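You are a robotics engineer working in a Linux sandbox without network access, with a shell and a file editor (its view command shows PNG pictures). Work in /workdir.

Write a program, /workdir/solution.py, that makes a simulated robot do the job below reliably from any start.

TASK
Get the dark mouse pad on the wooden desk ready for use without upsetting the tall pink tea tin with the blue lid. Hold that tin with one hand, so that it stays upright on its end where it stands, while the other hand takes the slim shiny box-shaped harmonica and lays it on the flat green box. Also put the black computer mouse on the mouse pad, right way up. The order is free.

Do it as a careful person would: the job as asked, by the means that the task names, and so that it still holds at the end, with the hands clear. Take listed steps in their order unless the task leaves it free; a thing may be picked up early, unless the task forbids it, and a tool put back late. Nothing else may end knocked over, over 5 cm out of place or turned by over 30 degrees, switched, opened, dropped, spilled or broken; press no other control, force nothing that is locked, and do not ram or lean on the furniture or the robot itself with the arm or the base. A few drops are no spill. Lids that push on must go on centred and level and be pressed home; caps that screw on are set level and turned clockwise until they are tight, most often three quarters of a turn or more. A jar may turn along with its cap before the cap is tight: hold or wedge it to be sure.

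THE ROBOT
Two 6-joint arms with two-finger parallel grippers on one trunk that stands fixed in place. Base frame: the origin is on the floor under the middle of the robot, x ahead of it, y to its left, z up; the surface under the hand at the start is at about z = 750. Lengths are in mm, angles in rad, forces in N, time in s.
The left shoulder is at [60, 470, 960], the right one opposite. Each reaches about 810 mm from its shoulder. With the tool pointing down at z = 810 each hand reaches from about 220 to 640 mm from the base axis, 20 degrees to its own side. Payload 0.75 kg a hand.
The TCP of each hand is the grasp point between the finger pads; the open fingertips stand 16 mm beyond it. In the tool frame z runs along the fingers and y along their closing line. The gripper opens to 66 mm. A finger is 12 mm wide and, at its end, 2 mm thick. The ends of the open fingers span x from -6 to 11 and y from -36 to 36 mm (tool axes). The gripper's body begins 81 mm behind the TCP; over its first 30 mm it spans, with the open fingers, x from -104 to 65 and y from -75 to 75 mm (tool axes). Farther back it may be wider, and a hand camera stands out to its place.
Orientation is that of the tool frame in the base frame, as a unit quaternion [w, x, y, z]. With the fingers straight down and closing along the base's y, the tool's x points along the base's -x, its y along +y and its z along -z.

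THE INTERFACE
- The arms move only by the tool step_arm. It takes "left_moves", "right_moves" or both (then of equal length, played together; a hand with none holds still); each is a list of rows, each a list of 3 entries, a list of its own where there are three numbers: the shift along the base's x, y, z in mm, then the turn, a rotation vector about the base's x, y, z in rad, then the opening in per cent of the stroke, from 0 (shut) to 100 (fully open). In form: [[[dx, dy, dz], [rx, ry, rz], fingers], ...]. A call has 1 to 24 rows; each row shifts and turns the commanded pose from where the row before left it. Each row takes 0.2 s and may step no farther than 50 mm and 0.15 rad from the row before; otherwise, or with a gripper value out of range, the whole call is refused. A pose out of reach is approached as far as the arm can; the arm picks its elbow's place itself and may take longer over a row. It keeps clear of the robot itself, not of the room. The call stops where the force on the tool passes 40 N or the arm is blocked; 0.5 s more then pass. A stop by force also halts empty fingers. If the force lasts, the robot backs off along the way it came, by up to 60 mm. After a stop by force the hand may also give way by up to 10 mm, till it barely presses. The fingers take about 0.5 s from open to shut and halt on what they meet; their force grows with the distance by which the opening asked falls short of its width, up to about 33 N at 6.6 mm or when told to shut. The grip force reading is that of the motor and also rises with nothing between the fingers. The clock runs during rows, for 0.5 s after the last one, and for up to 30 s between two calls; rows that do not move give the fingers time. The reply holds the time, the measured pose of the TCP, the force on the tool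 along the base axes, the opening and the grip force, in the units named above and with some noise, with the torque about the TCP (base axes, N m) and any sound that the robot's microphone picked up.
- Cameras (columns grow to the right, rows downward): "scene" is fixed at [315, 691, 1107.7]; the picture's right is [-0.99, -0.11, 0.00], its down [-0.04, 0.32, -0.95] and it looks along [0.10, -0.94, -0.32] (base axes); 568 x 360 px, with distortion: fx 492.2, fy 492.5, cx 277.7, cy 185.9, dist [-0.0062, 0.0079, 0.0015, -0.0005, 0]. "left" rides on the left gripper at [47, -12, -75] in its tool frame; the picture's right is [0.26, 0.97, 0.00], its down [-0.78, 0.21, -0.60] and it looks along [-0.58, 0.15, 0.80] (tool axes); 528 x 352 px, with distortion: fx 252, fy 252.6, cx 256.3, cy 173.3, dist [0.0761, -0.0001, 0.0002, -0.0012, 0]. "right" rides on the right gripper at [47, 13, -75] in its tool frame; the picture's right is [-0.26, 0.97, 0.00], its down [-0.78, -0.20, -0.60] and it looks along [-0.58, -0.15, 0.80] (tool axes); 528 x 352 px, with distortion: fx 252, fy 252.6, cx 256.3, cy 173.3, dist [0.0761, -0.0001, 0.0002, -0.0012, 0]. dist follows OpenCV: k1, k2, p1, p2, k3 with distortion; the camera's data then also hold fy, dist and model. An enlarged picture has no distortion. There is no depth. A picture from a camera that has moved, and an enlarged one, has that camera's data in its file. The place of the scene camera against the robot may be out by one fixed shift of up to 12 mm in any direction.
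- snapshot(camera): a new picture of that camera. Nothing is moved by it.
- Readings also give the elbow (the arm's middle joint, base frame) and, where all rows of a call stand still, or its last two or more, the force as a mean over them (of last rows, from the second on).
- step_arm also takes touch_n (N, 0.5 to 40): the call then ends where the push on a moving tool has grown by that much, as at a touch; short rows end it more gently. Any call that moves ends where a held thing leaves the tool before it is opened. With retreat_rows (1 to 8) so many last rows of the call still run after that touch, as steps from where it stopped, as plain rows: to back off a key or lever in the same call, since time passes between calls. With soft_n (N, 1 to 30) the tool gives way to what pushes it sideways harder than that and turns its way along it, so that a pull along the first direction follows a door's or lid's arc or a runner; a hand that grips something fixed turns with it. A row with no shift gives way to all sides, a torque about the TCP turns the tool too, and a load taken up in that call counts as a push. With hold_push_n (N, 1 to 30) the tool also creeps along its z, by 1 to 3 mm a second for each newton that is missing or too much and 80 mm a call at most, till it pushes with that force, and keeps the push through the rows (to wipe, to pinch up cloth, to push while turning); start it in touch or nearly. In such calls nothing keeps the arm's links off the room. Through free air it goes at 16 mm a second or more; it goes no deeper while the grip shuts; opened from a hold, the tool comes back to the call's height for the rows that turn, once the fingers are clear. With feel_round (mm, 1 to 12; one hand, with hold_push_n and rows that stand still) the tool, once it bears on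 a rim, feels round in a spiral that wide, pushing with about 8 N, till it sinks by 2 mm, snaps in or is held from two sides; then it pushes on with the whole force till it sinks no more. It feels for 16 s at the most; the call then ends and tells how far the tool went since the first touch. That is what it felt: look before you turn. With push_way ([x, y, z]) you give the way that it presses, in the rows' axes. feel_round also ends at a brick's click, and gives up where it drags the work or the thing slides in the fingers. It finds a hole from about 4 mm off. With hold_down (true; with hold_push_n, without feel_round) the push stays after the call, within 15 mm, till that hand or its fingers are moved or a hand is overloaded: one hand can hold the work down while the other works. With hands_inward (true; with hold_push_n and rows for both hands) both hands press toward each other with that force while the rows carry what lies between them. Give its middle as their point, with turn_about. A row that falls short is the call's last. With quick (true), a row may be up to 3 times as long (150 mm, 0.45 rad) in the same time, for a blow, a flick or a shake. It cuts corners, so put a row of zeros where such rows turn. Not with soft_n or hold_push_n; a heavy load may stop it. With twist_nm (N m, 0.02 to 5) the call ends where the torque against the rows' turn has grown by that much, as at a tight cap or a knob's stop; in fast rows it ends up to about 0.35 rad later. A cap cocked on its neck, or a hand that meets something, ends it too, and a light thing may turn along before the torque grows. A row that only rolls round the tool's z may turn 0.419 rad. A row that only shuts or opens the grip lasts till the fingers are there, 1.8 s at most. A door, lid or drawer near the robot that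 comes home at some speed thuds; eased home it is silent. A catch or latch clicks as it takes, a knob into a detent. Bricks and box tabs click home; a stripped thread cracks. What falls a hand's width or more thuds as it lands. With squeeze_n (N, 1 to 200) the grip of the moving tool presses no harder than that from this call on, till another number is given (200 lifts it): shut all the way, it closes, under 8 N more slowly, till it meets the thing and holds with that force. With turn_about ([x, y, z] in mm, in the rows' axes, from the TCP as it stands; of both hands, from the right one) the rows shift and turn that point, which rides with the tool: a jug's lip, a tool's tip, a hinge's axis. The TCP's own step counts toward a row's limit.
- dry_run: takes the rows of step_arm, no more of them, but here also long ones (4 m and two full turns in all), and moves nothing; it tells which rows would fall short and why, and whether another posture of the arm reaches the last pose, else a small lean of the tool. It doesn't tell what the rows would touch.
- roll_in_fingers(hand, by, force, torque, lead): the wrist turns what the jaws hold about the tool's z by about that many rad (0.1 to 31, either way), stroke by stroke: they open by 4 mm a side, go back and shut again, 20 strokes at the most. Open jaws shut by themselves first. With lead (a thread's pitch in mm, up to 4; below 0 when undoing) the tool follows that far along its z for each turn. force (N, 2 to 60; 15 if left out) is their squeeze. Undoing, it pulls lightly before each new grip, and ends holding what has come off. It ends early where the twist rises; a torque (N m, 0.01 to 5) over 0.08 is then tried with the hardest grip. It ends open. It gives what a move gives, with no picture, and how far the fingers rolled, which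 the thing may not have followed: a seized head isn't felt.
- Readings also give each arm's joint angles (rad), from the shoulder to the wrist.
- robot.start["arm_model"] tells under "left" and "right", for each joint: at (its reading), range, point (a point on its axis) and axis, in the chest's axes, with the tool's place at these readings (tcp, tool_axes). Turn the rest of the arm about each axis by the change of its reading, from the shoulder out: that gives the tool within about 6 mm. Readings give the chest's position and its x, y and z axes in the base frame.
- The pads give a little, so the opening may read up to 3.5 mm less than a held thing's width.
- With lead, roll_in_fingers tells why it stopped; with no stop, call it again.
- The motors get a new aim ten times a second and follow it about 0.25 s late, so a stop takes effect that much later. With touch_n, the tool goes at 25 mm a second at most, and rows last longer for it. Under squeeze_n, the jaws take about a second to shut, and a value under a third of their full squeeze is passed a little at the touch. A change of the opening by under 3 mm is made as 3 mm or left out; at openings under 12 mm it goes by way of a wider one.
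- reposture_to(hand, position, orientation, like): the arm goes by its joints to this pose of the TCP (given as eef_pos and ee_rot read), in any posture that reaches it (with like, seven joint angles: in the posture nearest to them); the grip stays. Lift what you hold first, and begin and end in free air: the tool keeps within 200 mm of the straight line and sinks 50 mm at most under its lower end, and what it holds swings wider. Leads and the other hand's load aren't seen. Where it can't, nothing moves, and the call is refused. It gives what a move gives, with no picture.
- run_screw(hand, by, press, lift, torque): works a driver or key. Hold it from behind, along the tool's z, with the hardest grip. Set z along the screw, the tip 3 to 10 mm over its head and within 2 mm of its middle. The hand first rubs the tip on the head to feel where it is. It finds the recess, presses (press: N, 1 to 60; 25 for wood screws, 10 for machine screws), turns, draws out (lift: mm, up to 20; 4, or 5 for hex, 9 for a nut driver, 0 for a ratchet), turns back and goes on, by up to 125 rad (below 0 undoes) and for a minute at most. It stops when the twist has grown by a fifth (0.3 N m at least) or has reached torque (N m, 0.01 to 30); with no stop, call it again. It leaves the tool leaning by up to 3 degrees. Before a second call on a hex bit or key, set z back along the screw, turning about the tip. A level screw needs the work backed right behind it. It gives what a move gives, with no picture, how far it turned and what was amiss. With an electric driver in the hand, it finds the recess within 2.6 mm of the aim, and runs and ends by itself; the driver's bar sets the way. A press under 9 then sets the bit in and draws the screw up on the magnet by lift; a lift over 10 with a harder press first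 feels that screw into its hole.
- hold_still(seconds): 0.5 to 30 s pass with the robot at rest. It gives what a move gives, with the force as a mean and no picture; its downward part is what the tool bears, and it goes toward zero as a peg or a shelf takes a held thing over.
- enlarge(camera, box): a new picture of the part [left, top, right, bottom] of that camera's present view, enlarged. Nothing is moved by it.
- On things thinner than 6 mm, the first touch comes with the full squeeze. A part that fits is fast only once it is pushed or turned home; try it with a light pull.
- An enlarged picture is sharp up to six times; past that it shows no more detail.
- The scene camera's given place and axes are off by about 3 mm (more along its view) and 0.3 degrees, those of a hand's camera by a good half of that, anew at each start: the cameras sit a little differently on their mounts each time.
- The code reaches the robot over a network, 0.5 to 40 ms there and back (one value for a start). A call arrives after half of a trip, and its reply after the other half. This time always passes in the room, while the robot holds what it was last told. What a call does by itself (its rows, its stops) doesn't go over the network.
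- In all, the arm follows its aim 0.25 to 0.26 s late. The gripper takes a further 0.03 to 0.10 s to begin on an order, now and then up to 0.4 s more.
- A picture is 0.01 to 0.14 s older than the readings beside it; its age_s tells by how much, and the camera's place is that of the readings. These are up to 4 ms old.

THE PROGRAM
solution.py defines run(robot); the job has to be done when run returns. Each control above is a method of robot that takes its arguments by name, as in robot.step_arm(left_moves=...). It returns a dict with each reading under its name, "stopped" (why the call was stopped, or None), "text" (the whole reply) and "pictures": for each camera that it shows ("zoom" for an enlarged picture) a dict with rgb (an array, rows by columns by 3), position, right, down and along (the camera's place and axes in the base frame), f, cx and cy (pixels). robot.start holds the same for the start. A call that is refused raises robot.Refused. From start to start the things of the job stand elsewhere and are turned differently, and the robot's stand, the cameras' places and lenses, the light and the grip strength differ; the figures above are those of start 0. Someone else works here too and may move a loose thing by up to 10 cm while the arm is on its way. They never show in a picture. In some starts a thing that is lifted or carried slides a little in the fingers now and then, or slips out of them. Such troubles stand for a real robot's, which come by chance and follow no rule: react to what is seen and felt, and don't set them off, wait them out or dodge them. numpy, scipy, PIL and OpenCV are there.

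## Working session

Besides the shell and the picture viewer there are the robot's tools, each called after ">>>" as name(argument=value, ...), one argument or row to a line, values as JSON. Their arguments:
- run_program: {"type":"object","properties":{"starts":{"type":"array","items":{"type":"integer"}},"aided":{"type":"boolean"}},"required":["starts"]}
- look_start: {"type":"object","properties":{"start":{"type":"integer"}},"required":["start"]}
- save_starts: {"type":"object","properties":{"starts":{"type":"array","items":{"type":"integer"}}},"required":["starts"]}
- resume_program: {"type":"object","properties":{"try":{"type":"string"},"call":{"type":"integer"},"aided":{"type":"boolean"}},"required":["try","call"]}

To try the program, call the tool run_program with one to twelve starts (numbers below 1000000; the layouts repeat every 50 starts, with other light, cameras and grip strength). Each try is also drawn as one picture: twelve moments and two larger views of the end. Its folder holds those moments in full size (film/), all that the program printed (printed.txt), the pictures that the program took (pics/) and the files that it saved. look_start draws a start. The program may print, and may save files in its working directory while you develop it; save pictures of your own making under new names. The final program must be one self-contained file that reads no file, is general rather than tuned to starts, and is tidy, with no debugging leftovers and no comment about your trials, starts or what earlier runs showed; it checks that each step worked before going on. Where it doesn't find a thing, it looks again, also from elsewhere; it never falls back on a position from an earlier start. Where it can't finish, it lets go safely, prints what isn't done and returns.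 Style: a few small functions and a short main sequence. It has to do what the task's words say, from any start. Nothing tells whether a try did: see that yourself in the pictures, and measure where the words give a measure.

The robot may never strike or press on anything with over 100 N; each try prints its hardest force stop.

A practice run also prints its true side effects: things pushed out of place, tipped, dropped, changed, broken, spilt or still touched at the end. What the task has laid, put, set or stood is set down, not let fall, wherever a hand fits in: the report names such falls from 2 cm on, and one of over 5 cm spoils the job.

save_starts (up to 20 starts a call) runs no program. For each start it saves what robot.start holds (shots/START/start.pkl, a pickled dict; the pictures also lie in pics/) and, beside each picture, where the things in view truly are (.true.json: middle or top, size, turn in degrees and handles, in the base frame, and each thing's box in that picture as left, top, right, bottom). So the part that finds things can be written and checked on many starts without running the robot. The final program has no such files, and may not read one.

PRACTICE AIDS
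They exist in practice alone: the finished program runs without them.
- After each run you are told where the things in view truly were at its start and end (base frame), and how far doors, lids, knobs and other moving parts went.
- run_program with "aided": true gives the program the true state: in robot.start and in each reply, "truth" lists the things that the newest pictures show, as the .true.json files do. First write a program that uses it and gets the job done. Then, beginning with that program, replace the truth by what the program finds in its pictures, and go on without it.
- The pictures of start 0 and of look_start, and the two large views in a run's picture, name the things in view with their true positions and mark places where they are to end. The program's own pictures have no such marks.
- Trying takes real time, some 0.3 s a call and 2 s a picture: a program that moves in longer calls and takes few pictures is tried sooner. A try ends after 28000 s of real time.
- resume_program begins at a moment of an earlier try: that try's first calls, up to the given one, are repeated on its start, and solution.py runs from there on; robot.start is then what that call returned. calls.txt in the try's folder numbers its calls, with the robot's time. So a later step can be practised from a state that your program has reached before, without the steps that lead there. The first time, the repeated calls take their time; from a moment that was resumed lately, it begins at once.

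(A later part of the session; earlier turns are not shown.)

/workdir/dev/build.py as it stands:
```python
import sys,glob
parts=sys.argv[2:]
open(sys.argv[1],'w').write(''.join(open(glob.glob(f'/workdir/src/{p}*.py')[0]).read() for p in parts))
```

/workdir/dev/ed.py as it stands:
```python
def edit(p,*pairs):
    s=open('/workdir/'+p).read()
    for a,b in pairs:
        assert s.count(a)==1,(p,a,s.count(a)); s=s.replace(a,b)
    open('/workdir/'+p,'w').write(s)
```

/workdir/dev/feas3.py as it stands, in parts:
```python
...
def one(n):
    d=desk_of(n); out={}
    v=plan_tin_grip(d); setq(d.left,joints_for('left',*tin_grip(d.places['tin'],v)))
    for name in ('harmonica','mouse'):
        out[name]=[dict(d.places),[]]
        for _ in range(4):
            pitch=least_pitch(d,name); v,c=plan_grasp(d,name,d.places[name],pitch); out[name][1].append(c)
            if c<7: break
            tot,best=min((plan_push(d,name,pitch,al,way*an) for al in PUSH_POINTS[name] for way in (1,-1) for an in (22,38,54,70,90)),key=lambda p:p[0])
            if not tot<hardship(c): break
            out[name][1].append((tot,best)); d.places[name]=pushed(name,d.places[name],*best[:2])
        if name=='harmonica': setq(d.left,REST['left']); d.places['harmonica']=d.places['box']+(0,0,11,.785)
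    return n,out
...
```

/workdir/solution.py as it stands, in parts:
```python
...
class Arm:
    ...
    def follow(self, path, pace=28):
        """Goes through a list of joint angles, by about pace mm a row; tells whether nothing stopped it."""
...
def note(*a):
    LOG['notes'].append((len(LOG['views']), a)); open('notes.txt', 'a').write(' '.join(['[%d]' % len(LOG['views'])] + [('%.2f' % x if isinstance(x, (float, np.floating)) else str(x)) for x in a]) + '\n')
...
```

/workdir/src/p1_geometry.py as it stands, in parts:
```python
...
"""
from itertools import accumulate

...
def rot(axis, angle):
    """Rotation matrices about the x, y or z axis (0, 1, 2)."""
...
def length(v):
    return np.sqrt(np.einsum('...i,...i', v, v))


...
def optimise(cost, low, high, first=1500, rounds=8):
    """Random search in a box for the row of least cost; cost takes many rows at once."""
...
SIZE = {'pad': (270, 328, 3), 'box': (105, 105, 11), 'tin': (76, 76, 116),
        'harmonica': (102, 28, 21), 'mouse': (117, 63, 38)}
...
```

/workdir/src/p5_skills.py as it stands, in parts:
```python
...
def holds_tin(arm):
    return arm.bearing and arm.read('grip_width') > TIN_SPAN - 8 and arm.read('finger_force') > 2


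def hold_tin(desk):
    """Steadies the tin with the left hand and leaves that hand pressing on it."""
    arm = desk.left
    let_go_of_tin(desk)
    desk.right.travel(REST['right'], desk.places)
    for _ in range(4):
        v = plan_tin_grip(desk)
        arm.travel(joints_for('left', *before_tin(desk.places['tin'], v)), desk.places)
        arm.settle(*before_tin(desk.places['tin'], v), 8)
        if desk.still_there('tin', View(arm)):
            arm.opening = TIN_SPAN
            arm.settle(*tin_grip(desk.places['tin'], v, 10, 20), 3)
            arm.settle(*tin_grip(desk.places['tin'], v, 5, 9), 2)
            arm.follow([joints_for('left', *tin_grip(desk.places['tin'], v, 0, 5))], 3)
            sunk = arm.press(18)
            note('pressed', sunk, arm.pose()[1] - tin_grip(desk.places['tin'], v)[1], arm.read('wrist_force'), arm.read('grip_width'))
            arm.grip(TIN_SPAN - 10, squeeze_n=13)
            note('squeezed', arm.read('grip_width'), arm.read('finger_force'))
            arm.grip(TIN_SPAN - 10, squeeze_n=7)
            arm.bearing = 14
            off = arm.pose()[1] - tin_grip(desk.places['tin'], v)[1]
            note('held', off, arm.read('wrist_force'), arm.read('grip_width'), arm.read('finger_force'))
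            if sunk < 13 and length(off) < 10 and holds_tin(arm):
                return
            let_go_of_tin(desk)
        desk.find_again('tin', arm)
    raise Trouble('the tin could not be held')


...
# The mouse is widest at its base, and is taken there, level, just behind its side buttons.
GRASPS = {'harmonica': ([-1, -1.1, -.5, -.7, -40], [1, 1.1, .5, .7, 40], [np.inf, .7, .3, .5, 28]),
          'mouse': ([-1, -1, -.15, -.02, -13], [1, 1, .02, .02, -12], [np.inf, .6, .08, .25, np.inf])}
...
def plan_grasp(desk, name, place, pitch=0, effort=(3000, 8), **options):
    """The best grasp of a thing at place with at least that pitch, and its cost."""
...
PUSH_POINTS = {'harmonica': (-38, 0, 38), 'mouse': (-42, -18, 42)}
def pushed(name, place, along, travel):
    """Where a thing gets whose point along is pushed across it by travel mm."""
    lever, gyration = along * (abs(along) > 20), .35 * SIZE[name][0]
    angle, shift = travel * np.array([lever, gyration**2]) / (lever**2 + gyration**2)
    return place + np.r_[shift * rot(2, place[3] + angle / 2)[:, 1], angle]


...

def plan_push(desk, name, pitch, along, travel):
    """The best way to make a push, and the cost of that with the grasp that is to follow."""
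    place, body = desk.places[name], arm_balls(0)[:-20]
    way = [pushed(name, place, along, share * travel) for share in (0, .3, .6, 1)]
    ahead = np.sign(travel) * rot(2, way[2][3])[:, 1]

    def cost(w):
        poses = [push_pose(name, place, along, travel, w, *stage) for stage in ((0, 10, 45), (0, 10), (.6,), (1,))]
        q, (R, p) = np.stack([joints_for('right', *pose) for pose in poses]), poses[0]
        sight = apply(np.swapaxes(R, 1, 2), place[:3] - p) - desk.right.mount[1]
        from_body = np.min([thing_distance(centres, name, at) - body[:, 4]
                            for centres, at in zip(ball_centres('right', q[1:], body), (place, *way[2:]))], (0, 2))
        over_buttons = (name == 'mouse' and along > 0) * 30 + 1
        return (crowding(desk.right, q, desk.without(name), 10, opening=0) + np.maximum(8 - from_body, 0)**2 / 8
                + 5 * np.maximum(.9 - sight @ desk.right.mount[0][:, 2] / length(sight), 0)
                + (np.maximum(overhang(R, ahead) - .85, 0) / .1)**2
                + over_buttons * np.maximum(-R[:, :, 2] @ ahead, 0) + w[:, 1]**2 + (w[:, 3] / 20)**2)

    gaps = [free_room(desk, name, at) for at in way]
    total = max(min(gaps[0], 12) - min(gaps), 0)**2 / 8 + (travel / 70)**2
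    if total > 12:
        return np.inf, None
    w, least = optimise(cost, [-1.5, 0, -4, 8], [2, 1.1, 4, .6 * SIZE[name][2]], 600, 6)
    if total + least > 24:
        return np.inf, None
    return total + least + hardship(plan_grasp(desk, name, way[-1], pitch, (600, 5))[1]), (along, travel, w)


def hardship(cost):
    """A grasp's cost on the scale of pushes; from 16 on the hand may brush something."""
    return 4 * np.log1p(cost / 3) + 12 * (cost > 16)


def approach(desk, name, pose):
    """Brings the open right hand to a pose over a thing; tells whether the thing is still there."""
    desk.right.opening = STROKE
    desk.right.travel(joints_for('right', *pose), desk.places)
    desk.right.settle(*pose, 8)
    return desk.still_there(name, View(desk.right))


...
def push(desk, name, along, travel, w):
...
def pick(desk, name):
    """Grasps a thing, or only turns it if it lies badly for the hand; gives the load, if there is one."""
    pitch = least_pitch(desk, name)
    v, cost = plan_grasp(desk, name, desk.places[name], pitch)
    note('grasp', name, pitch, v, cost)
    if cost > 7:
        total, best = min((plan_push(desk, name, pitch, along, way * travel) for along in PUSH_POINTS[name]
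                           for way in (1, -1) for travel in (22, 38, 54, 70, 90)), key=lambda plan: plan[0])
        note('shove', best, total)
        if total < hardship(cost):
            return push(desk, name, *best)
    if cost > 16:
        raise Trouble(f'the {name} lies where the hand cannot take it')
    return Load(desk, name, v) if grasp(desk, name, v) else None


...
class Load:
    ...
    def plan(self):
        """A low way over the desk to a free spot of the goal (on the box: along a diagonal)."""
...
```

```bash
cd /workdir/dev; export OMP_NUM_THREADS=1 OPENBLAS_NUM_THREADS=1; cat tin.py; for s in 1 27 29 34; do python tin.py 022_start$s | head -24; done
```

```text
"""the tin and the left hand during the hold"""
import pickle,sys,numpy as np,glob
for f in sorted(glob.glob(f'../runs/{sys.argv[1]}*/steps.pkl')):
    S=pickle.load(open(f,'rb')); last=None; T0=None; print('==',f.split('/')[2]); on=False
    for s in S:
        r=s['r']; T=s['truth'].get('tea tin'); P=s['truth'].get('mouse pad')
        if T and T0 is None: T0=np.r_[T[0][:2],T[1]]
        was=on; on=r['left_grip_width']<62
        if not on and not was: continue
        x=np.r_[r['left_eef_pos'],r['left_grip_width'],r['left_finger_force'],(np.r_[T[0][:2],T[1]]-T0) if T else np.zeros(3)*np.nan,(T[2] or 0) if T else np.nan]
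        if last is None or np.nanmax(np.abs(x-last))>1.6 or not on:
            print('%.0f'%s['t'],s['side'][0],'L %.0f %.0f %.0f w %.1f f %.1f tin %.0f %.0f %.0f tilt %.0f'%tuple(x),'F',np.round(r['left_wrist_force'])); last=x if last is None else np.where(np.isnan(x),last,x)
== 022_start1
95 l L 472 162 868 w 54.0 f 0.0 tin 0 0 0 tilt 0 F [-12.   7.   3.]
96 l L 479 155 879 w 54.0 f 0.1 tin 0 0 0 tilt 0 F [ 1.  0. -9.]
98 l L 479 155 882 w 54.0 f 0.2 tin 0 0 0 tilt 0 F [10. -4. -7.]
99 l L 477 156 882 w 54.0 f 0.0 tin 0 0 0 tilt 0 F [16. -6. -5.]
100 l L 474 153 863 w 54.0 f 0.0 tin 0 0 0 tilt 0 F [-6.  3.  5.]
102 l L 476 152 865 w 54.0 f 0.0 tin 0 0 0 tilt 0 F [-10.   6.   1.]
103 l L 479 152 867 w 54.0 f 0.2 tin 0 0 0 tilt 0 F [-5.  4. -4.]
105 l L 479 148 863 w 54.0 f 0.1 tin 1 -2 0 tilt 1 F [-12.   9.   4.]
107 l L 480 146 860 w 55.4 f 4.5 tin 2 -3 -1 tilt 2 F [-8.  6. 12.]
113 l L 480 147 860 w 53.2 f 12.3 tin 2 -3 -1 tilt 0 F [-9.  8. 12.]
114 l L 480 147 860 w 53.2 f 7.1 tin 2 -4 -1 tilt 0 F [-5.  7. 12.]
132 r L 481 145 859 w 52.9 f 6.9 tin 3 -6 -1 tilt 0 F [-2.  3. 10.]
175 r L 481 144 859 w 52.9 f 5.2 tin 3 -7 -1 tilt 0 F [ 0.  1. 11.]
178 l L 481 144 860 w 65.9 f 0.0 tin 3 -7 -1 tilt 0 F [-4.  2. -0.]
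== 022_start11
104 l L 455 192 875 w 54.1 f 0.1 tin 0 0 0 tilt 0 F [-8.  5.  4.]
106 l L 460 186 886 w 54.1 f 0.1 tin 0 0 0 tilt 0 F [-1.  1. -9.]
108 l L 458 186 880 w 54.1 f 0.1 tin 0 0 0 tilt 0 F [-0. -1.  3.]
110 l L 458 186 868 w 54.1 f 0.1 tin 0 0 0 tilt 0 F [-7.  4.  4.]
111 l L 462 185 870 w 54.1 f 0.0 tin 0 0 0 tilt 0 F [-6.  5. -1.]
112 l L 464 184 873 w 54.1 f 0.1 tin 0 0 0 tilt 0 F [-4.  3. -3.]
115 l L 462 181 866 w 54.1 f 0.0 tin 0 0 0 tilt 0 F [-10.   6.   4.]
117 l L 465 179 864 w 55.0 f 1.8 tin 1 -1 0 tilt 1 F [-13.   6.  12.]
== 022_start27
96 l L 441 80 894 w 53.8 f 0.1 tin 0 0 0 tilt 0 F [-14.  11.   1.]
98 l L 447 78 898 w 53.8 f 0.2 tin 0 0 0 tilt 0 F [-12.   9.  -3.]
99 l L 444 75 893 w 53.8 f 0.0 tin 0 0 0 tilt 0 F [ 3. -1.  6.]
100 l L 443 74 888 w 53.8 f 0.2 tin 0 0 0 tilt 0 F [ 3. -1.  5.]
101 l L 441 72 881 w 54.2 f 0.2 tin 0 0 0 tilt 0 F [-9.  8.  3.]
103 l L 440 71 876 w 54.2 f 1.0 tin 0 -1 0 tilt 0 F [-8.  7. 12.]
109 l L 441 71 876 w 51.1 f 10.6 tin 0 -2 0 tilt 0 F [-4.  6. 12.]
110 l L 441 71 876 w 51.5 f 6.0 tin 1 -2 0 tilt 0 F [ 3.  2. 14.]
155 r L 441 69 876 w 51.1 f 5.8 tin 0 -4 0 tilt 0 F [-1.  1. 12.]
164 r L 442 71 876 w 51.1 f 5.9 tin 1 -3 1 tilt 0 F [-0.  2. 13.]
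166 r L 443 71 876 w 51.1 f 5.8 tin 2 -1 3 tilt 0 F [-7.  8. 11.]
172 r L 444 73 876 w 50.7 f 5.0 tin 2 1 3 tilt 0 F [-6.  8. 16.]
175 r L 445 74 877 w 50.7 f 5.0 tin 4 2 3 tilt 0 F [-3.  3.  1.]
187 r L 447 74 877 w 49.9 f 5.7 tin 6 1 5 tilt 0 F [-8.  8. 12.]
192 l L 449 75 877 w 48.4 f 6.3 tin 7 1 6 tilt 0 F [-2.  5. 15.]
219 r L 450 72 877 w 48.4 f 6.0 tin 8 -1 6 tilt 0 F [-2.  2. 14.]
235 r L 451 75 876 w 48.4 f 6.9 tin 8 1 7 tilt 0 F [-2.  4. 16.]
243 l L 451 76 877 w 48.0 f 5.2 tin 8 1 7 tilt 0 F [-1.  5. 17.]
253 r L 454 76 877 w 48.0 f 4.4 tin 11 1 9 tilt 1 F [-10.   9.  15.]
263 r L 454 74 876 w 46.8 f 4.8 tin 12 -1 10 tilt 0 F [-0.  2. 15.]
285 r L 455 73 876 w 46.8 f 5.4 tin 12 -3 10 tilt 0 F [-1.  2. 14.]
294 r L 456 74 876 w 46.8 f 5.5 tin 13 -1 10 tilt 0 F [-2.  5. 16.]
300 r L 458 76 876 w 46.8 f 5.1 tin 15 1 11 tilt 1 F [-3.  3.  2.]
== 022_start29
98 l L 362 50 875 w 54.0 f 0.1 tin 0 0 0 tilt 0 F [-8. 11.  3.]
99 l L 366 46 881 w 54.0 f 0.0 tin 0 0 0 tilt 0 F [-3.  4. -4.]
101 l L 371 48 872 w 54.0 f 0.1 tin 0 0 0 tilt 0 F [-2.  3.  5.]
102 l L 372 49 869 w 54.0 f 0.1 tin 0 0 0 tilt 0 F [-3.  5.  5.]
103 l L 375 47 868 w 54.1 f 0.0 tin 0 0 0 tilt 0 F [-1. -1.  6.]
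105 l L 376 48 859 w 54.7 f 1.9 tin 1 0 0 tilt 0 F [-8. 10. 10.]
111 l L 376 47 859 w 51.5 f 11.6 tin 2 -1 0 tilt 0 F [-4.  3. 11.]
112 l L 376 47 859 w 51.5 f 6.9 tin 2 -1 0 tilt 0 F [-3.  3. 11.]
153 r L 380 49 860 w 51.0 f 5.7 tin 6 0 1 tilt 2 F [ 1. -1. 10.]
156 r L 383 49 862 w 51.4 f 6.5 tin 11 -4 7 tilt 6 F [ 4. -1. 12.]
157 r L 383 49 864 w 49.1 f 1.8 tin 11 -5 8 tilt 6 F [-2.  4.  3.]
160 l L 382 47 861 w 46.0 f 2.4 tin 10 -1 1 tilt 1 F [-7.  8. 15.]
167 r L 383 46 860 w 46.1 f 3.4 tin 12 -2 2 tilt 1 F [-1. -2.  3.]
179 r L 386 45 860 w 46.7 f 5.1 tin 15 -3 4 tilt 1 F [-1. -1.  2.]
187 r L 386 44 859 w 46.5 f 4.6 tin 17 -4 4 tilt 0 F [-5.  8. 16.]
226 r L 388 43 858 w 46.5 f 4.9 tin 18 -5 4 tilt 0 F [-2.  1. 14.]
268 r L 389 43 859 w 46.5 f 4.8 tin 20 -5 5 tilt 1 F [-0. -0.  2.]
274 r L 392 43 859 w 46.5 f 4.8 tin 23 -5 6 tilt 2 F [-1. -0.  2.]
276 l L 391 41 858 w 46.4 f 4.3 tin 23 -6 6 tilt 0 F [-6.  7. 16.]
281 r L 394 42 858 w 46.5 f 4.3 tin 26 -5 7 tilt 1 F [-1. -2.  2.]
284 l L 394 42 857 w 46.3 f 3.6 tin 26 -4 5 tilt 0 F [-6.  9. 15.]
328 r L 396 41 857 w 46.5 f 4.9 tin 29 -5 5 tilt 0 F [-1.  1. 14.]
336 r L 397 42 857 w 46.3 f 3.3 tin 30 -3 7 tilt 0 F [ 0. -2.  2.]
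== 022_start34
92 l L 538 242 878 w 53.8 f 0.1 tin 0 0 0 tilt 0 F [-14.   6.   1.]
94 l L 545 240 885 w 53.8 f 0.1 tin 0 0 0 tilt 0 F [-14.   7.  -1.]
95 l L 548 239 873 w 53.8 f 0.1 tin 0 0 0 tilt 0 F [-14.   7.   2.]
97 l L 553 237 870 w 54.2 f 0.5 tin 2 -1 0 tilt 2 F [-14.   8.   4.]
99 l L 555 235 866 w 55.0 f 2.9 tin 4 -2 1 tilt 2 F [-16.   9.  10.]
104 l L 556 235 866 w 54.2 f 10.6 tin 5 -2 1 tilt 1 F [-8.  5. 11.]
106 l L 556 235 866 w 54.2 f 6.7 tin 5 -2 1 tilt 1 F [-2.  0. 12.]
121 r L 556 235 866 w 53.8 f 5.1 tin 6 -3 1 tilt 0 F [-2.  0. 10.]
149 r L 557 235 866 w 53.4 f 5.2 tin 8 -2 1 tilt 0 F [-1.  0.  8.]
173 l L 556 236 862 w 65.9 f 0.1 tin 7 -3 1 tilt 0 F [-6.  3.  5.]
```

```bash
cd /workdir/dev; export OMP_NUM_THREADS=1 OPENBLAS_NUM_THREADS=1; python - <<'E'
from ed import edit
edit('src/p5_skills.py',
('''def plan_push(desk, name, pitch, along, travel):
    """The best way to make a push, and the cost of that with the grasp that is to follow."""''','''def plan_push(desk, name, along, travel, limit):
    """The best way to make a push, and its cost, if that may be under limit."""'''),
('''    if total > 12:
        return np.inf, None
    w, least = optimise(cost, [-1.5, 0, -4, 8], [2, 1.1, 4, .6 * SIZE[name][2]], 600, 6)
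    if total + least > 24:
        return np.inf, None
    return total + least + hardship(plan_grasp(desk, name, way[-1], pitch, (600, 5))[1]), (along, travel, w)
''','''    if total > min(limit, 12):
        return None, np.inf
    w, least = optimise(cost, [-1.5, 0, -4, 8], [2, 1.1, 4, .6 * SIZE[name][2]], 600, 6)
    return w, total + least
'''),
('''def approach(desk, name, pose):''','''def best_push(desk, name, pitch, limit):
    """The push that, with the grasp to follow, costs least; None if none costs under limit."""
    best = None
    for along, travel in product(PUSH_POINTS[name], (-38, 38, -70, 70, -54, 54, -90, 90, -22, 22)):
        w, cost = plan_push(desk, name, along, travel, limit)
        if cost < limit:
            after = pushed(name, desk.places[name], along, travel)
            cost += hardship(plan_grasp(desk, name, after, pitch, (600, 5))[1])
        if cost < limit:
            best, limit = (along, travel, w), cost
    note('shove', best, limit)
    return best


def approach(desk, name, pose):'''),
('''    if cost > 7:
        total, best = min((plan_push(desk, name, pitch, along, way * travel) for along in PUSH_POINTS[name]
                           for way in (1, -1) for travel in (22, 38, 54, 70, 90)), key=lambda plan: plan[0])
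        note('shove', best, total)
        if total < hardship(cost):
            return push(desk, name, *best)
    if cost > 16:''','''    if cost > 7 and (best := best_push(desk, name, pitch, hardship(cost))):
        return push(desk, name, *best)
    if cost > 45:'''),
("([-1, -1.1, -.5, -.7, -40], [1, 1.1, .5, .7, 40]","([-1, -1.1, -.6, -.7, -40], [1, 1.1, .6, .7, 40]"),
('''            if sunk < 13 and length(off) < 10 and holds_tin(arm):
                return
''','''            if sunk < 13 and length(off) < 10 and holds_tin(arm):
                desk.places['tin'][:3] += 3 * rot(2, desk.places['tin'][3] + np.pi / 2 * np.floor(v[0]))[:, 0]
                return
'''))
edit('src/p1_geometry.py',("import accumulate","import accumulate, product"))
edit('dev/feas3.py',("""            tot,best=min((plan_push(d,name,pitch,al,way*an) for al in PUSH_POINTS[name] for way in (1,-1) for an in (22,38,54,70,90)),key=lambda p:p[0])
            if not tot<hardship(c): break
""","""            best=best_push(d,name,pitch,hardship(c))
            if not best: break
            tot=plan_push(d,name,*best[:2],99)[1]
"""))
E
cd ..; python dev/build.py solution.py p1 p2 p3 p4 p5 x0; cd dev; time python feas3.py 34 27 29 11; python fake.py 4 5 2>&1 | tail
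```

```text
34 mou 1102 (31: -42 -90 lean 0.95 h 23) 1
27 har 22
29 har 7
29 mou 9 (2: -42 22 lean 0.60 h 18) 1
11 mou 204 (12: 42 90 lean 0.70 h 23) 1
 4  22s rows 846 views 17 [6, 85, 52] | ti 0.0 gr 0.7 ca 0.2 gr 0.9 ca 0.9 | har 5 mouse [-25. -81.] 
 5  71s rows 1090 views 21 [6, 75, 29] | ti 0.0 gr 0.1 ca 10.2 gr 115.8 sh 8.8 gr 30.7 sh 2.9 gr 1.2 ca 0.4 | har 7 mouse [-41. -53.] 
real	1m6.497s
user	1m43.100s
sys	0m12.557s
```

>>> run_program(
  starts=[11,27,29,34,20,0],
  aided=true,
)

```text
start 11: the program ran to its end; ended at 495 s after 164 calls; force stops 0; side effects: none; picture: runs/024_start11/film.png
truly, at the start (base frame, mm): tea tin middle [489.0, 169.0, 809.0], turned -37.0 degrees; harmonica middle [544.0, 80.0, 763.0], turned -170.0 degrees; green string box middle [317.0, -184.0, 755.0], turned -178.0 degrees; wireless mouse middle [556.0, -145.0, 769.0], turned 4.0 degrees; mouse pad top [505.0, 91.0, 753.0], turned -90.0 degrees; computer glass door middle [492.0, -257.0, 958.0], turned to 0.0 degrees (shut 0.0, open 42.0); foam windscreen middle [294.0, 292.0, 981.0], turned 136.0 degrees; microphone middle [287.0, 287.0, 949.0], turned to -0.0 degrees (shut -25.0, open 25.0); toy robot middle [363.0, -281.0, 820.0], turned -140.0 degrees; microphone plug middle [269.0, 273.0, 866.0], turned -90.0 degrees; lid middle [489.0, 169.0, 860.0], turned -37.0 degrees; microphone cable middle [295.0, 296.0, 868.0]; green string box flap middle [317.0, -183.0, 761.0], turned to -0.0 degrees (shut 0.0, open 150.0); boom head middle [339.0, 347.0, 903.0], turned to -0.0 degrees (shut -45.0, open 12.0); mouse forward button middle [526.0, -132.0, 769.0], slid to -0.0 (shut 0.0, open 1.0); mouse back button middle [527.0, -148.0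, 769.0], slid to -0.0 (shut 0.0, open 1.0)
truly, at the end (base frame, mm): tea tin middle [491.0, 167.0, 809.0], turned -37.0 degrees; harmonica middle [318.0, -185.0, 772.0], turned 47.0 degrees; green string box middle [317.0, -184.0, 755.0], turned -178.0 degrees; wireless mouse middle [490.0, 51.0, 772.0], turned 111.0 degrees; mouse pad top [506.0, 90.0, 753.0], turned -90.0 degrees; foam windscreen middle [294.0, 292.0, 981.0], turned 136.0 degrees; microphone middle [287.0, 287.0, 949.0], turned to -0.0 degrees (shut -25.0, open 25.0); boom head middle [339.0, 347.0, 903.0], turned to -0.0 degrees (shut -45.0, open 12.0); boom upper arm middle [468.0, 480.0, 965.0], turned to 0.0 degrees (shut -12.0, open 45.0); boom upper link middle [483.0, 496.0, 945.0], turned to 0.0 degrees (shut -12.0, open 45.0); upper case fan middle [405.0, -460.0, 986.0], turned to 0.0 degrees (shut 0.0, open 360.0); microphone cable middle [295.0, 296.0, 868.0]; microphone plug middle [269.0, 273.0, 866.0], turned -90.0 degrees; toy robot middle [363.0, -281.0, 820.0], turned -140.0 degrees; lower case fan middle [405.0, -460.0, 864.0], turned to 0.0 degrees (shut 0.0, open 360.0); computer glass door middle [492.0, -257.0, 958.0], turned to 0.0 degrees (shut 0.0, open 42.0)
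truly, parts that move: computer glass door turns from 0 (shut) to 42 (open) degrees: 0 at the start, 0 to 0 on the way, 0 at the end; microphone turns from -25 (shut) to 25 (open) degrees: -0 at the start, -0 to -0 on the way, -0 at the end; green string box flap turns from 0 (shut) to 150 (open) degrees: -0 at the start, -0 to -0 on the way, -0 at the end; boom head turns from -45 (shut) to 12 (open) degrees: -0 at the start, -0 to -0 on the way, -0 at the end; mouse forward button slides from 0 (shut) to 1 (open) mm: -0 at the start, -0 to -0 on the way, -0 at the end; mouse back button slides from 0 (shut) to 1 (open) mm: -0 at the start, -0 to -0 on the way, -0 at the end; forward arrow key slides from 0 (shut) to 4 (open) mm: -0 at the start, -0 to -0 on the way, -0 at the end; end key slides from 0 (shut) to 4 (open) mm: -0 at the start, -0 to -0 on the way, -0 at the end

start 27: the program ran to its end; ended at 394 s after 133 calls; force stops 1, the hardest at 40 N; side effects: none; picture: runs/024_start27/film.png
truly, at the start (base frame, mm): tea tin middle [424.0, 47.0, 809.0], turned -27.0 degrees; harmonica middle [560.0, 56.0, 763.0], turned -4.0 degrees; green string box middle [338.0, -143.0, 755.0], turned -83.0 degrees; wireless mouse middle [517.0, -125.0, 769.0], turned -77.0 degrees; mouse pad top [505.0, 91.0, 753.0], turned -90.0 degrees; lid middle [424.0, 47.0, 860.0], turned -27.0 degrees; microphone middle [287.0, 287.0, 949.0], turned to -0.0 degrees (shut -25.0, open 25.0); foam windscreen middle [294.0, 292.0, 981.0], turned 136.0 degrees; computer glass door middle [492.0, -257.0, 958.0], turned to 0.0 degrees (shut 0.0, open 42.0); microphone plug middle [269.0, 273.0, 866.0], turned -90.0 degrees; microphone cable middle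 [295.0, 296.0, 868.0]; mouse pad middle [505.0, 91.0, 751.0], turned -89.0 degrees; forward arrow key middle [484.0, 268.0, 778.0], slid to -0.0 (shut 0.0, open 4.0); toy robot middle [363.0, -281.0, 820.0], turned -140.0 degrees; end key middle [503.0, 267.0, 780.0], slid to -0.0 (shut 0.0, open 4.0); page down key middle [522.0, 266.0, 782.0], slid to -0.0 (shut 0.0, open 4.0)
truly, at the end (base frame, mm): tea tin middle [425.0, 41.0, 809.0], turned -27.0 degrees; harmonica middle [350.0, -140.0, 772.0], turned -41.0 degrees; green string box middle [341.0, -136.0, 755.0], turned -82.0 degrees; wireless mouse middle [581.0, -6.0, 772.0], turned -65.0 degrees; mouse pad top [505.0, 89.0, 753.0], turned -90.0 degrees; foam windscreen middle [294.0, 292.0, 981.0], turned 136.0 degrees; microphone middle [287.0, 287.0, 949.0], turned to -0.0 degrees (shut -25.0, open 25.0); boom head middle [339.0, 347.0, 903.0], turned to -0.0 degrees (shut -45.0, open 12.0); boom upper arm middle [468.0, 480.0, 965.0], turned to 0.0 degrees (shut -12.0, open 45.0); furry clip microphone middle [517.0, 530.0, 1009.0], turned -90.0 degrees; boom upper link middle [483.0, 496.0, 945.0], turned to 0.0 degrees (shut -12.0, open 45.0); microphone cable middle [295.0, 296.0, 868.0]; toy robot middle [363.0, -281.0, 820.0], turned -140.0 degrees; microphone plug middle [269.0, 273.0, 866.0], turned -90.0 degrees; computer glass door middle [492.0, -257.0, 958.0], turned to 0.0 degrees (shut 0.0, open 42.0); lower case fan middle [405.0, -460.0, 864.0], turned to 0.0 degrees (shut 0.0, open 360.0)
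truly, parts that move: microphone turns from -25 (shut) to 25 (open) degrees: -0 at the start, -0 to -0 on the way, -0 at the end; computer glass door turns from 0 (shut) to 42 (open) degrees: 0 at the start, 0 to 0 on the way, 0 at the end; forward arrow key slides from 0 (shut) to 4 (open) mm: -0 at the start, -0 to -0 on the way, -0 at the end; end key slides from 0 (shut) to 4 (open) mm: -0 at the start, -0 to -0 on the way, -0 at the end; page down key slides from 0 (shut) to 4 (open) mm: -0 at the start, -0 to -0 on the way, -0 at the end; down arrow key slides from 0 (shut) to 4 (open) mm: -0 at the start, -0 to -0 on the way, -0 at the end; up arrow key slides from 0 (shut) to 4 (open) mm: -0 at the start, -0 to -0 on the way, -0 at the end; boom upper arm turns from -12 (shut) to 45 (open) degrees: 0 at the start, 0 to 0 on the way, 0 at the end

start 29: the program ran to its end; ended at 394 s after 132 calls; force stops 0; side effects: none; picture: runs/024_start29/film.png
truly, at the start (base frame, mm): tea tin middle [404.0, 51.0, 809.0], turned 99.0 degrees; harmonica middle [547.0, 60.0, 763.0], turned 124.0 degrees; green string box middle [359.0, -161.0, 755.0], turned 114.0 degrees; wireless mouse middle [534.0, -177.0, 769.0], turned -89.0 degrees; mouse pad top [505.0, 91.0, 753.0], turned -90.0 degrees; lid middle [404.0, 51.0, 860.0], turned 99.0 degrees; foam windscreen middle [294.0, 292.0, 981.0], turned 136.0 degrees; microphone middle [287.0, 287.0, 949.0], turned to -0.0 degrees (shut -25.0, open 25.0); microphone plug middle [269.0, 273.0, 866.0], turned -90.0 degrees; computer glass door middle [492.0, -257.0, 958.0], turned to 0.0 degrees (shut 0.0, open 42.0); microphone cable middle [295.0, 296.0, 868.0]; boom head middle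 [339.0, 347.0, 903.0], turned to -0.0 degrees (shut -45.0, open 12.0); toy robot middle [363.0, -281.0, 820.0], turned -140.0 degrees; mouse pad middle [505.0, 91.0, 751.0], turned -89.0 degrees; forward arrow key middle [484.0, 267.0, 778.0], slid to -0.0 (shut 0.0, open 4.0); green string box flap middle [360.0, -161.0, 761.0], turned to -0.0 degrees (shut 0.0, open 150.0)
truly, at the end (base frame, mm): tea tin middle [405.0, 42.0, 809.0], turned 99.0 degrees; harmonica middle [597.0, 81.0, 763.0], turned 118.0 degrees; green string box middle [359.0, -161.0, 755.0], turned 114.0 degrees; wireless mouse middle [565.0, -5.0, 772.0], turned -79.0 degrees; mouse pad top [505.0, 88.0, 753.0], turned -90.0 degrees; foam windscreen middle [294.0, 292.0, 981.0], turned 136.0 degrees; microphone middle [287.0, 287.0, 949.0], turned to -0.0 degrees (shut -25.0, open 25.0); boom head middle [339.0, 347.0, 903.0], turned to -0.0 degrees (shut -45.0, open 12.0); boom upper arm middle [468.0, 480.0, 965.0], turned to 0.0 degrees (shut -12.0, open 45.0); furry clip microphone middle [517.0, 530.0, 1009.0], turned -90.0 degrees; boom upper link middle [483.0, 496.0, 945.0], turned to 0.0 degrees (shut -12.0, open 45.0); upper case fan middle [405.0, -460.0, 986.0], turned to 0.0 degrees (shut 0.0, open 360.0); microphone cable middle [295.0, 296.0, 868.0]; microphone plug middle [269.0, 273.0, 866.0], turned -90.0 degrees; toy robot middle [363.0, -281.0, 820.0], turned -140.0 degrees; computer glass door middle [492.0, -257.0, 958.0], turned to 0.0 degrees (shut 0.0, open 42.0)
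truly, parts that move: microphone turns from -25 (shut) to 25 (open) degrees: -0 at the start, -0 to -0 on the way, -0 at the end; computer glass door turns from 0 (shut) to 42 (open) degrees: 0 at the start, 0 to 0 on the way, 0 at the end; boom head turns from -45 (shut) to 12 (open) degrees: -0 at the start, -0 to -0 on the way, -0 at the end; forward arrow key slides from 0 (shut) to 4 (open) mm: -0 at the start, -0 to -0 on the way, -0 at the end; green string box flap turns from 0 (shut) to 150 (open) degrees: -0 at the start, -0 to -0 on the way, -0 at the end; end key slides from 0 (shut) to 4 (open) mm: -0 at the start, -0 to -0 on the way, -0 at the end; down arrow key slides from 0 (shut) to 4 (open) mm: -0 at the start, -0 to -0 on the way, -0 at the end; boom upper arm turns from -12 (shut) to 45 (open) degrees: 0 at the start, 0 to 0 on the way, 0 at the end
Not done: the harmonica lies where the hand cannot take it

start 34: the program ran to its end; ended at 537 s after 173 calls; force stops 0; side effects: none; picture: runs/024_start34/film.png
truly, at the start (base frame, mm): tea tin middle [569.0, 217.0, 809.0], turned -109.0 degrees; harmonica middle [446.0, 116.0, 763.0], turned 24.0 degrees; green string box middle [391.0, -112.0, 755.0], turned 145.0 degrees; wireless mouse middle [565.0, -114.0, 769.0], turned 172.0 degrees; mouse pad top [505.0, 141.0, 753.0], turned -90.0 degrees; computer glass door middle [492.0, -207.0, 958.0], turned to 0.0 degrees (shut 0.0, open 42.0); toy robot middle [363.0, -231.0, 820.0], turned -140.0 degrees; foam windscreen middle [294.0, 342.0, 981.0], turned 136.0 degrees; microphone middle [287.0, 337.0, 949.0], turned to -0.0 degrees (shut -25.0, open 25.0); green string box flap middle [391.0, -111.0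, 761.0], turned to -0.0 degrees (shut 0.0, open 150.0); microphone mute button middle [257.0, 325.0, 925.0], slid to -0.0 (shut 0.0, open 2.0); microphone plug middle [269.0, 323.0, 866.0], turned -90.0 degrees; microphone cable middle [295.0, 346.0, 868.0]; second mouse button middle [545.0, -142.0, 773.0], slid to -0.0 (shut 0.0, open 1.0); boom head middle [339.0, 397.0, 903.0], turned to -0.0 degrees (shut -45.0, open 12.0); scroll wheel middle [561.0, -146.0, 772.0], turned to 0.0 degrees (shut 0.0, open 360.0)
truly, at the end (base frame, mm): tea tin middle [576.0, 214.0, 809.0], turned -109.0 degrees; harmonica middle [394.0, -113.0, 772.0], turned -77.0 degrees; green string box middle [391.0, -112.0, 755.0], turned 145.0 degrees; wireless mouse middle [457.0, 81.0, 772.0], turned -76.0 degrees; mouse pad top [507.0, 141.0, 753.0], turned -90.0 degrees; foam windscreen middle [294.0, 342.0, 981.0], turned 136.0 degrees; microphone middle [287.0, 337.0, 949.0], turned to -0.0 degrees (shut -25.0, open 25.0); boom head middle [339.0, 397.0, 903.0], turned to -0.0 degrees (shut -45.0, open 12.0); boom upper arm middle [468.0, 530.0, 965.0], turned to 0.0 degrees (shut -12.0, open 45.0); upper case fan middle [405.0, -410.0, 986.0], turned to 0.0 degrees (shut 0.0, open 360.0); microphone cable middle [295.0, 346.0, 868.0]; microphone plug middle [269.0, 323.0, 866.0], turned -90.0 degrees; furry clip microphone middle [517.0, 580.0, 1009.0], turned -90.0 degrees; boom upper link middle [483.0, 546.0, 945.0], turned to 0.0 degrees (shut -12.0, open 45.0); lower case fan middle [405.0, -410.0, 864.0], turned to 0.0 degrees (shut 0.0, open 360.0); toy robot middle [363.0, -231.0, 820.0], turned -140.0 degrees
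truly, parts that move: computer glass door turns from 0 (shut) to 42 (open) degrees: 0 at the start, 0 to 0 on the way, 0 at the end; microphone turns from -25 (shut) to 25 (open) degrees: -0 at the start, -0 to -0 on the way, -0 at the end; green string box flap turns from 0 (shut) to 150 (open) degrees: -0 at the start, -0 to -0 on the way, -0 at the end; microphone mute button slides from 0 (shut) to 2 (open) mm: -0 at the start, -0 to -0 on the way, -0 at the end; second mouse button slides from 0 (shut) to 1 (open) mm: -0 at the start, -0 to -0 on the way, -0 at the end; boom head turns from -45 (shut) to 12 (open) degrees: -0 at the start, -0 to -0 on the way, -0 at the end; scroll wheel turns from 0 (shut) to 360 (open) degrees: 0 at the start, 0 to 0 on the way, 0 at the end; upper case fan turns from 0 (shut) to 360 (open) degrees: 0 at the start, 0 to 0 on the way, 0 at the end

start 20: the program crashed; ended at 262 s after 88 calls; force stops 1, the hardest at 40 N; side effects: green strings was pushed out of place; computer door is still touched; harmonica is still touched; picture: runs/024_start20/film.png
truly, at the start (base frame, mm): tea tin middle [561.0, 175.0, 809.0], turned 63.0 degrees; harmonica middle [569.0, 28.0, 763.0], turned 130.0 degrees; green string box middle [391.0, -159.0, 755.0], turned -144.0 degrees; wireless mouse middle [622.0, -150.0, 769.0], turned 177.0 degrees; mouse pad top [555.0, 91.0, 753.0], turned -90.0 degrees; foam windscreen middle [344.0, 292.0, 981.0], turned 136.0 degrees; microphone middle [337.0, 287.0, 949.0], turned to -0.0 degrees (shut -25.0, open 25.0); microphone mute button middle [307.0, 275.0, 925.0], slid to -0.0 (shut 0.0, open 2.0); microphone plug middle [319.0, 273.0, 866.0], turned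 -90.0 degrees; microphone cable middle [345.0, 296.0, 868.0]; computer glass door middle [542.0, -257.0, 958.0], turned to 0.0 degrees (shut 0.0, open 42.0); toy robot middle [413.0, -281.0, 820.0], turned -140.0 degrees; boom head middle [389.0, 347.0, 903.0], turned to -0.0 degrees (shut -45.0, open 12.0); green string box flap middle [390.0, -158.0, 761.0], turned to -0.0 degrees (shut 0.0, open 150.0); lid middle [561.0, 175.0, 860.0], turned 63.0 degrees; upper case fan middle [455.0, -460.0, 986.0], turned to 0.0 degrees (shut 0.0, open 360.0)
truly, at the end (base frame, mm): tea tin middle [560.0, 167.0, 809.0], turned 63.0 degrees; harmonica middle [370.0, -171.0, 772.0], turned -176.0 degrees; green string box middle [443.0, -196.0, 756.0], turned -120.0 degrees; wireless mouse middle [622.0, -150.0, 769.0], turned 177.0 degrees; green string box flap middle [442.0, -196.0, 762.0], turned to -0.0 degrees (shut 0.0, open 150.0); toy robot middle [413.0, -281.0, 820.0], turned -140.0 degrees; second mouse button middle [604.0, -179.0, 773.0], slid to -0.0 (shut 0.0, open 1.0); computer glass door middle [542.0, -257.0, 958.0], turned to -0.0 degrees (shut 0.0, open 42.0); foam windscreen middle [344.0, 292.0, 981.0], turned 136.0 degrees; microphone middle [337.0, 287.0, 949.0], turned to -0.0 degrees (shut -25.0, open 25.0); boom head middle [389.0, 347.0, 903.0], turned to -0.0 degrees (shut -45.0, open 12.0); mouse pad middle [555.0, 88.0, 751.0], turned -89.0 degrees; lower case fan middle [455.0, -460.0, 864.0], turned to 0.0 degrees (shut 0.0, open 360.0); boom upper arm middle [518.0, 480.0, 965.0], turned to 0.0 degrees (shut -12.0, open 45.0); microphone cable middle [345.0, 296.0, 868.0]; boom upper link middle [533.0, 496.0, 945.0], turned to 0.0 degrees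 (shut -12.0, open 45.0)
truly, parts that move: microphone turns from -25 (shut) to 25 (open) degrees: -0 at the start, -0 to -0 on the way, -0 at the end; microphone mute button slides from 0 (shut) to 2 (open) mm: -0 at the start, -0 to -0 on the way, -0 at the end; computer glass door turns from 0 (shut) to 42 (open) degrees: 0 at the start, 0 to 0 on the way, -0 at the end; boom head turns from -45 (shut) to 12 (open) degrees: -0 at the start, -0 to -0 on the way, -0 at the end; green string box flap turns from 0 (shut) to 150 (open) degrees: -0 at the start, -0 to -0 on the way, -0 at the end; upper case fan turns from 0 (shut) to 360 (open) degrees: 0 at the start, 0 to 0 on the way, 0 at the end; forward arrow key slides from 0 (shut) to 4 (open) mm: -0 at the start, -0 to -0 on the way, -0 at the end; boom upper arm turns from -12 (shut) to 45 (open) degrees: 0 at the start, 0 to 0 on the way, 0 at the end
Traceback (most recent call last):
  File "solution.py", line 1051, in deliver
    desk.find_again(goal, load.arm)
    ~~~~~~~~~~~~~~~^^^^^^^^^^^^^^^^
  File "solution.py", line 636, in find_again
    raise Trouble(f'the {name} is not to be seen')
<run_path>.Trouble: the box is not to be seen

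During handling of the above exception, another exception occurred:

Traceback (most recent call last):
  File "solution.py", line 1129, in run
    try: _run(robot)
         ~~~~^^^^^^^
  File "solution.py", line 1091, in run
    job(desk)
    ~~~^^^^^^
  File "solution.py", line 1080, in move_harmonica
    bring(desk, 'harmonica')
    ~~~~~^^^^^^^^^^^^^^^^^^^
  File "solution.py", line 1070, in bring
    deliver(desk, load)
    ~~~~~~~^^^^^^^^^^^^
  File "solution.py", line 1054, in deliver
    load.set_down(spot)
    ~~~~~~~~~~~~~^^^^^^
  File "solution.py", line 1036, in set_down
    back_off(self.arm, OPENING[self.name])
    ~~~~~~~~^^^^^^^^^^^^^^^^^^^^^^^^^^^^^^
  File "solution.py", line 906, in back_off
    arm.follow([arm.joints()])
    ~~~~~~~~~~^^^^^^^^^^^^^^^^
  File "solution.py", line 246, in follow
    return self.step([(p[b] - p[a], turn_between(R[a], R[b])) for a, b in zip(marks, marks[1:])] + [STILL])
           ~~~~~~~~~^^^^^^^^^^^^^^^^^^^^^^^^^^^^^^^^^^^^^^^^^^^^^^^^^^^^^^^^^^^^^^^^^^^^^^^^^^^^^^^^^^^^^^^
  File "solution.py", line 1115, in _logstep
    before = tool_pose(self.side, self.read_joints()); ok = _step(self, rows, **o); r = self.reading
                                                            ~~~~~^^^^^^^^^^^^^^^^^
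  File "solution.py", line 230, in step
    self.reading = self.other.reading = self.robot.step_arm(**moves, **options)
                                        ~~~~~~~~~~~~~~~~~~~^^^^^^^^^^^^^^^^^^^^
Refused: row 2 steps farther than a row can; nothing moved

start 0: the program ran to its end; ended at 421 s after 151 calls; force stops 0; side effects: none; picture: runs/024_start0/film.png
truly, at the start (base frame, mm): tea tin middle [484.0, 79.0, 809.0], turned 43.0 degrees; harmonica middle [598.0, 27.0, 763.0], turned -70.0 degrees; green string box middle [400.0, -200.0, 755.0], turned -90.0 degrees; wireless mouse middle [537.0, -191.0, 769.0], turned -45.0 degrees; mouse pad top [555.0, 41.0, 753.0], turned -90.0 degrees; foam windscreen middle [344.0, 242.0, 981.0], turned 136.0 degrees; microphone middle [337.0, 237.0, 949.0], turned to -0.0 degrees (shut -25.0, open 25.0); microphone plug middle [319.0, 223.0, 866.0], turned -90.0 degrees; microphone cable middle [345.0, 246.0, 868.0]; lid middle [484.0, 79.0, 860.0], turned 43.0 degrees; boom head middle [389.0, 297.0, 903.0], turned to -0.0 degrees (shut -45.0, open 12.0); forward arrow key middle [534.0, 217.0, 778.0], slid to -0.0 (shut 0.0, open 4.0); down arrow key middle [534.0, 236.0, 778.0], slid to -0.0 (shut 0.0, open 4.0); end key middle [553.0, 217.0, 780.0], slid to -0.0 (shut 0.0, open 4.0); back arrow key middle [535.0, 256.0, 778.0], slid to -0.0 (shut 0.0, open 4.0); up arrow key middle [553.0, 236.0, 780.0], slid to -0.0 (shut 0.0, open 4.0)
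truly, at the end (base frame, mm): tea tin middle [494.0, 85.0, 809.0], turned 42.0 degrees; harmonica middle [405.0, -200.0, 772.0], turned 131.0 degrees; green string box middle [400.0, -200.0, 755.0], turned -90.0 degrees; wireless mouse middle [493.0, -60.0, 772.0], turned -57.0 degrees; mouse pad top [559.0, 42.0, 753.0], turned -90.0 degrees; foam windscreen middle [344.0, 242.0, 981.0], turned 136.0 degrees; microphone middle [337.0, 237.0, 949.0], turned to -0.0 degrees (shut -25.0, open 25.0); boom head middle [389.0, 297.0, 903.0], turned to -0.0 degrees (shut -45.0, open 12.0); boom upper arm middle [518.0, 430.0, 965.0], turned to 0.0 degrees (shut -12.0, open 45.0); boom upper link middle [533.0, 446.0, 945.0], turned to 0.0 degrees (shut -12.0, open 45.0); toy robot middle [413.0, -331.0, 820.0], turned -140.0 degrees; microphone cable middle [345.0, 246.0, 868.0]; upper case fan middle [455.0, -510.0, 986.0], turned to 0.0 degrees (shut 0.0, open 360.0); microphone plug middle [319.0, 223.0, 866.0], turned -90.0 degrees; computer glass door middle [542.0, -307.0, 958.0], turned to 0.0 degrees (shut 0.0, open 42.0); green string box flap middle [399.0, -200.0, 761.0], turned to -0.0 degrees (shut 0.0, open 150.0)
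truly, parts that move: microphone turns from -25 (shut) to 25 (open) degrees: -0 at the start, -0 to -0 on the way, -0 at the end; boom head turns from -45 (shut) to 12 (open) degrees: -0 at the start, -0 to -0 on the way, -0 at the end; forward arrow key slides from 0 (shut) to 4 (open) mm: -0 at the start, -0 to -0 on the way, -0 at the end; down arrow key slides from 0 (shut) to 4 (open) mm: -0 at the start, -0 to -0 on the way, -0 at the end; end key slides from 0 (shut) to 4 (open) mm: -0 at the start, -0 to -0 on the way, -0 at the end; back arrow key slides from 0 (shut) to 4 (open) mm: -0 at the start, -0 to -0 on the way, -0 at the end; up arrow key slides from 0 (shut) to 4 (open) mm: -0 at the start, -0 to -0 on the way, -0 at the end; boom upper arm turns from -12 (shut) to 45 (open) degrees: 0 at the start, 0 to 0 on the way, 0 at the end
```

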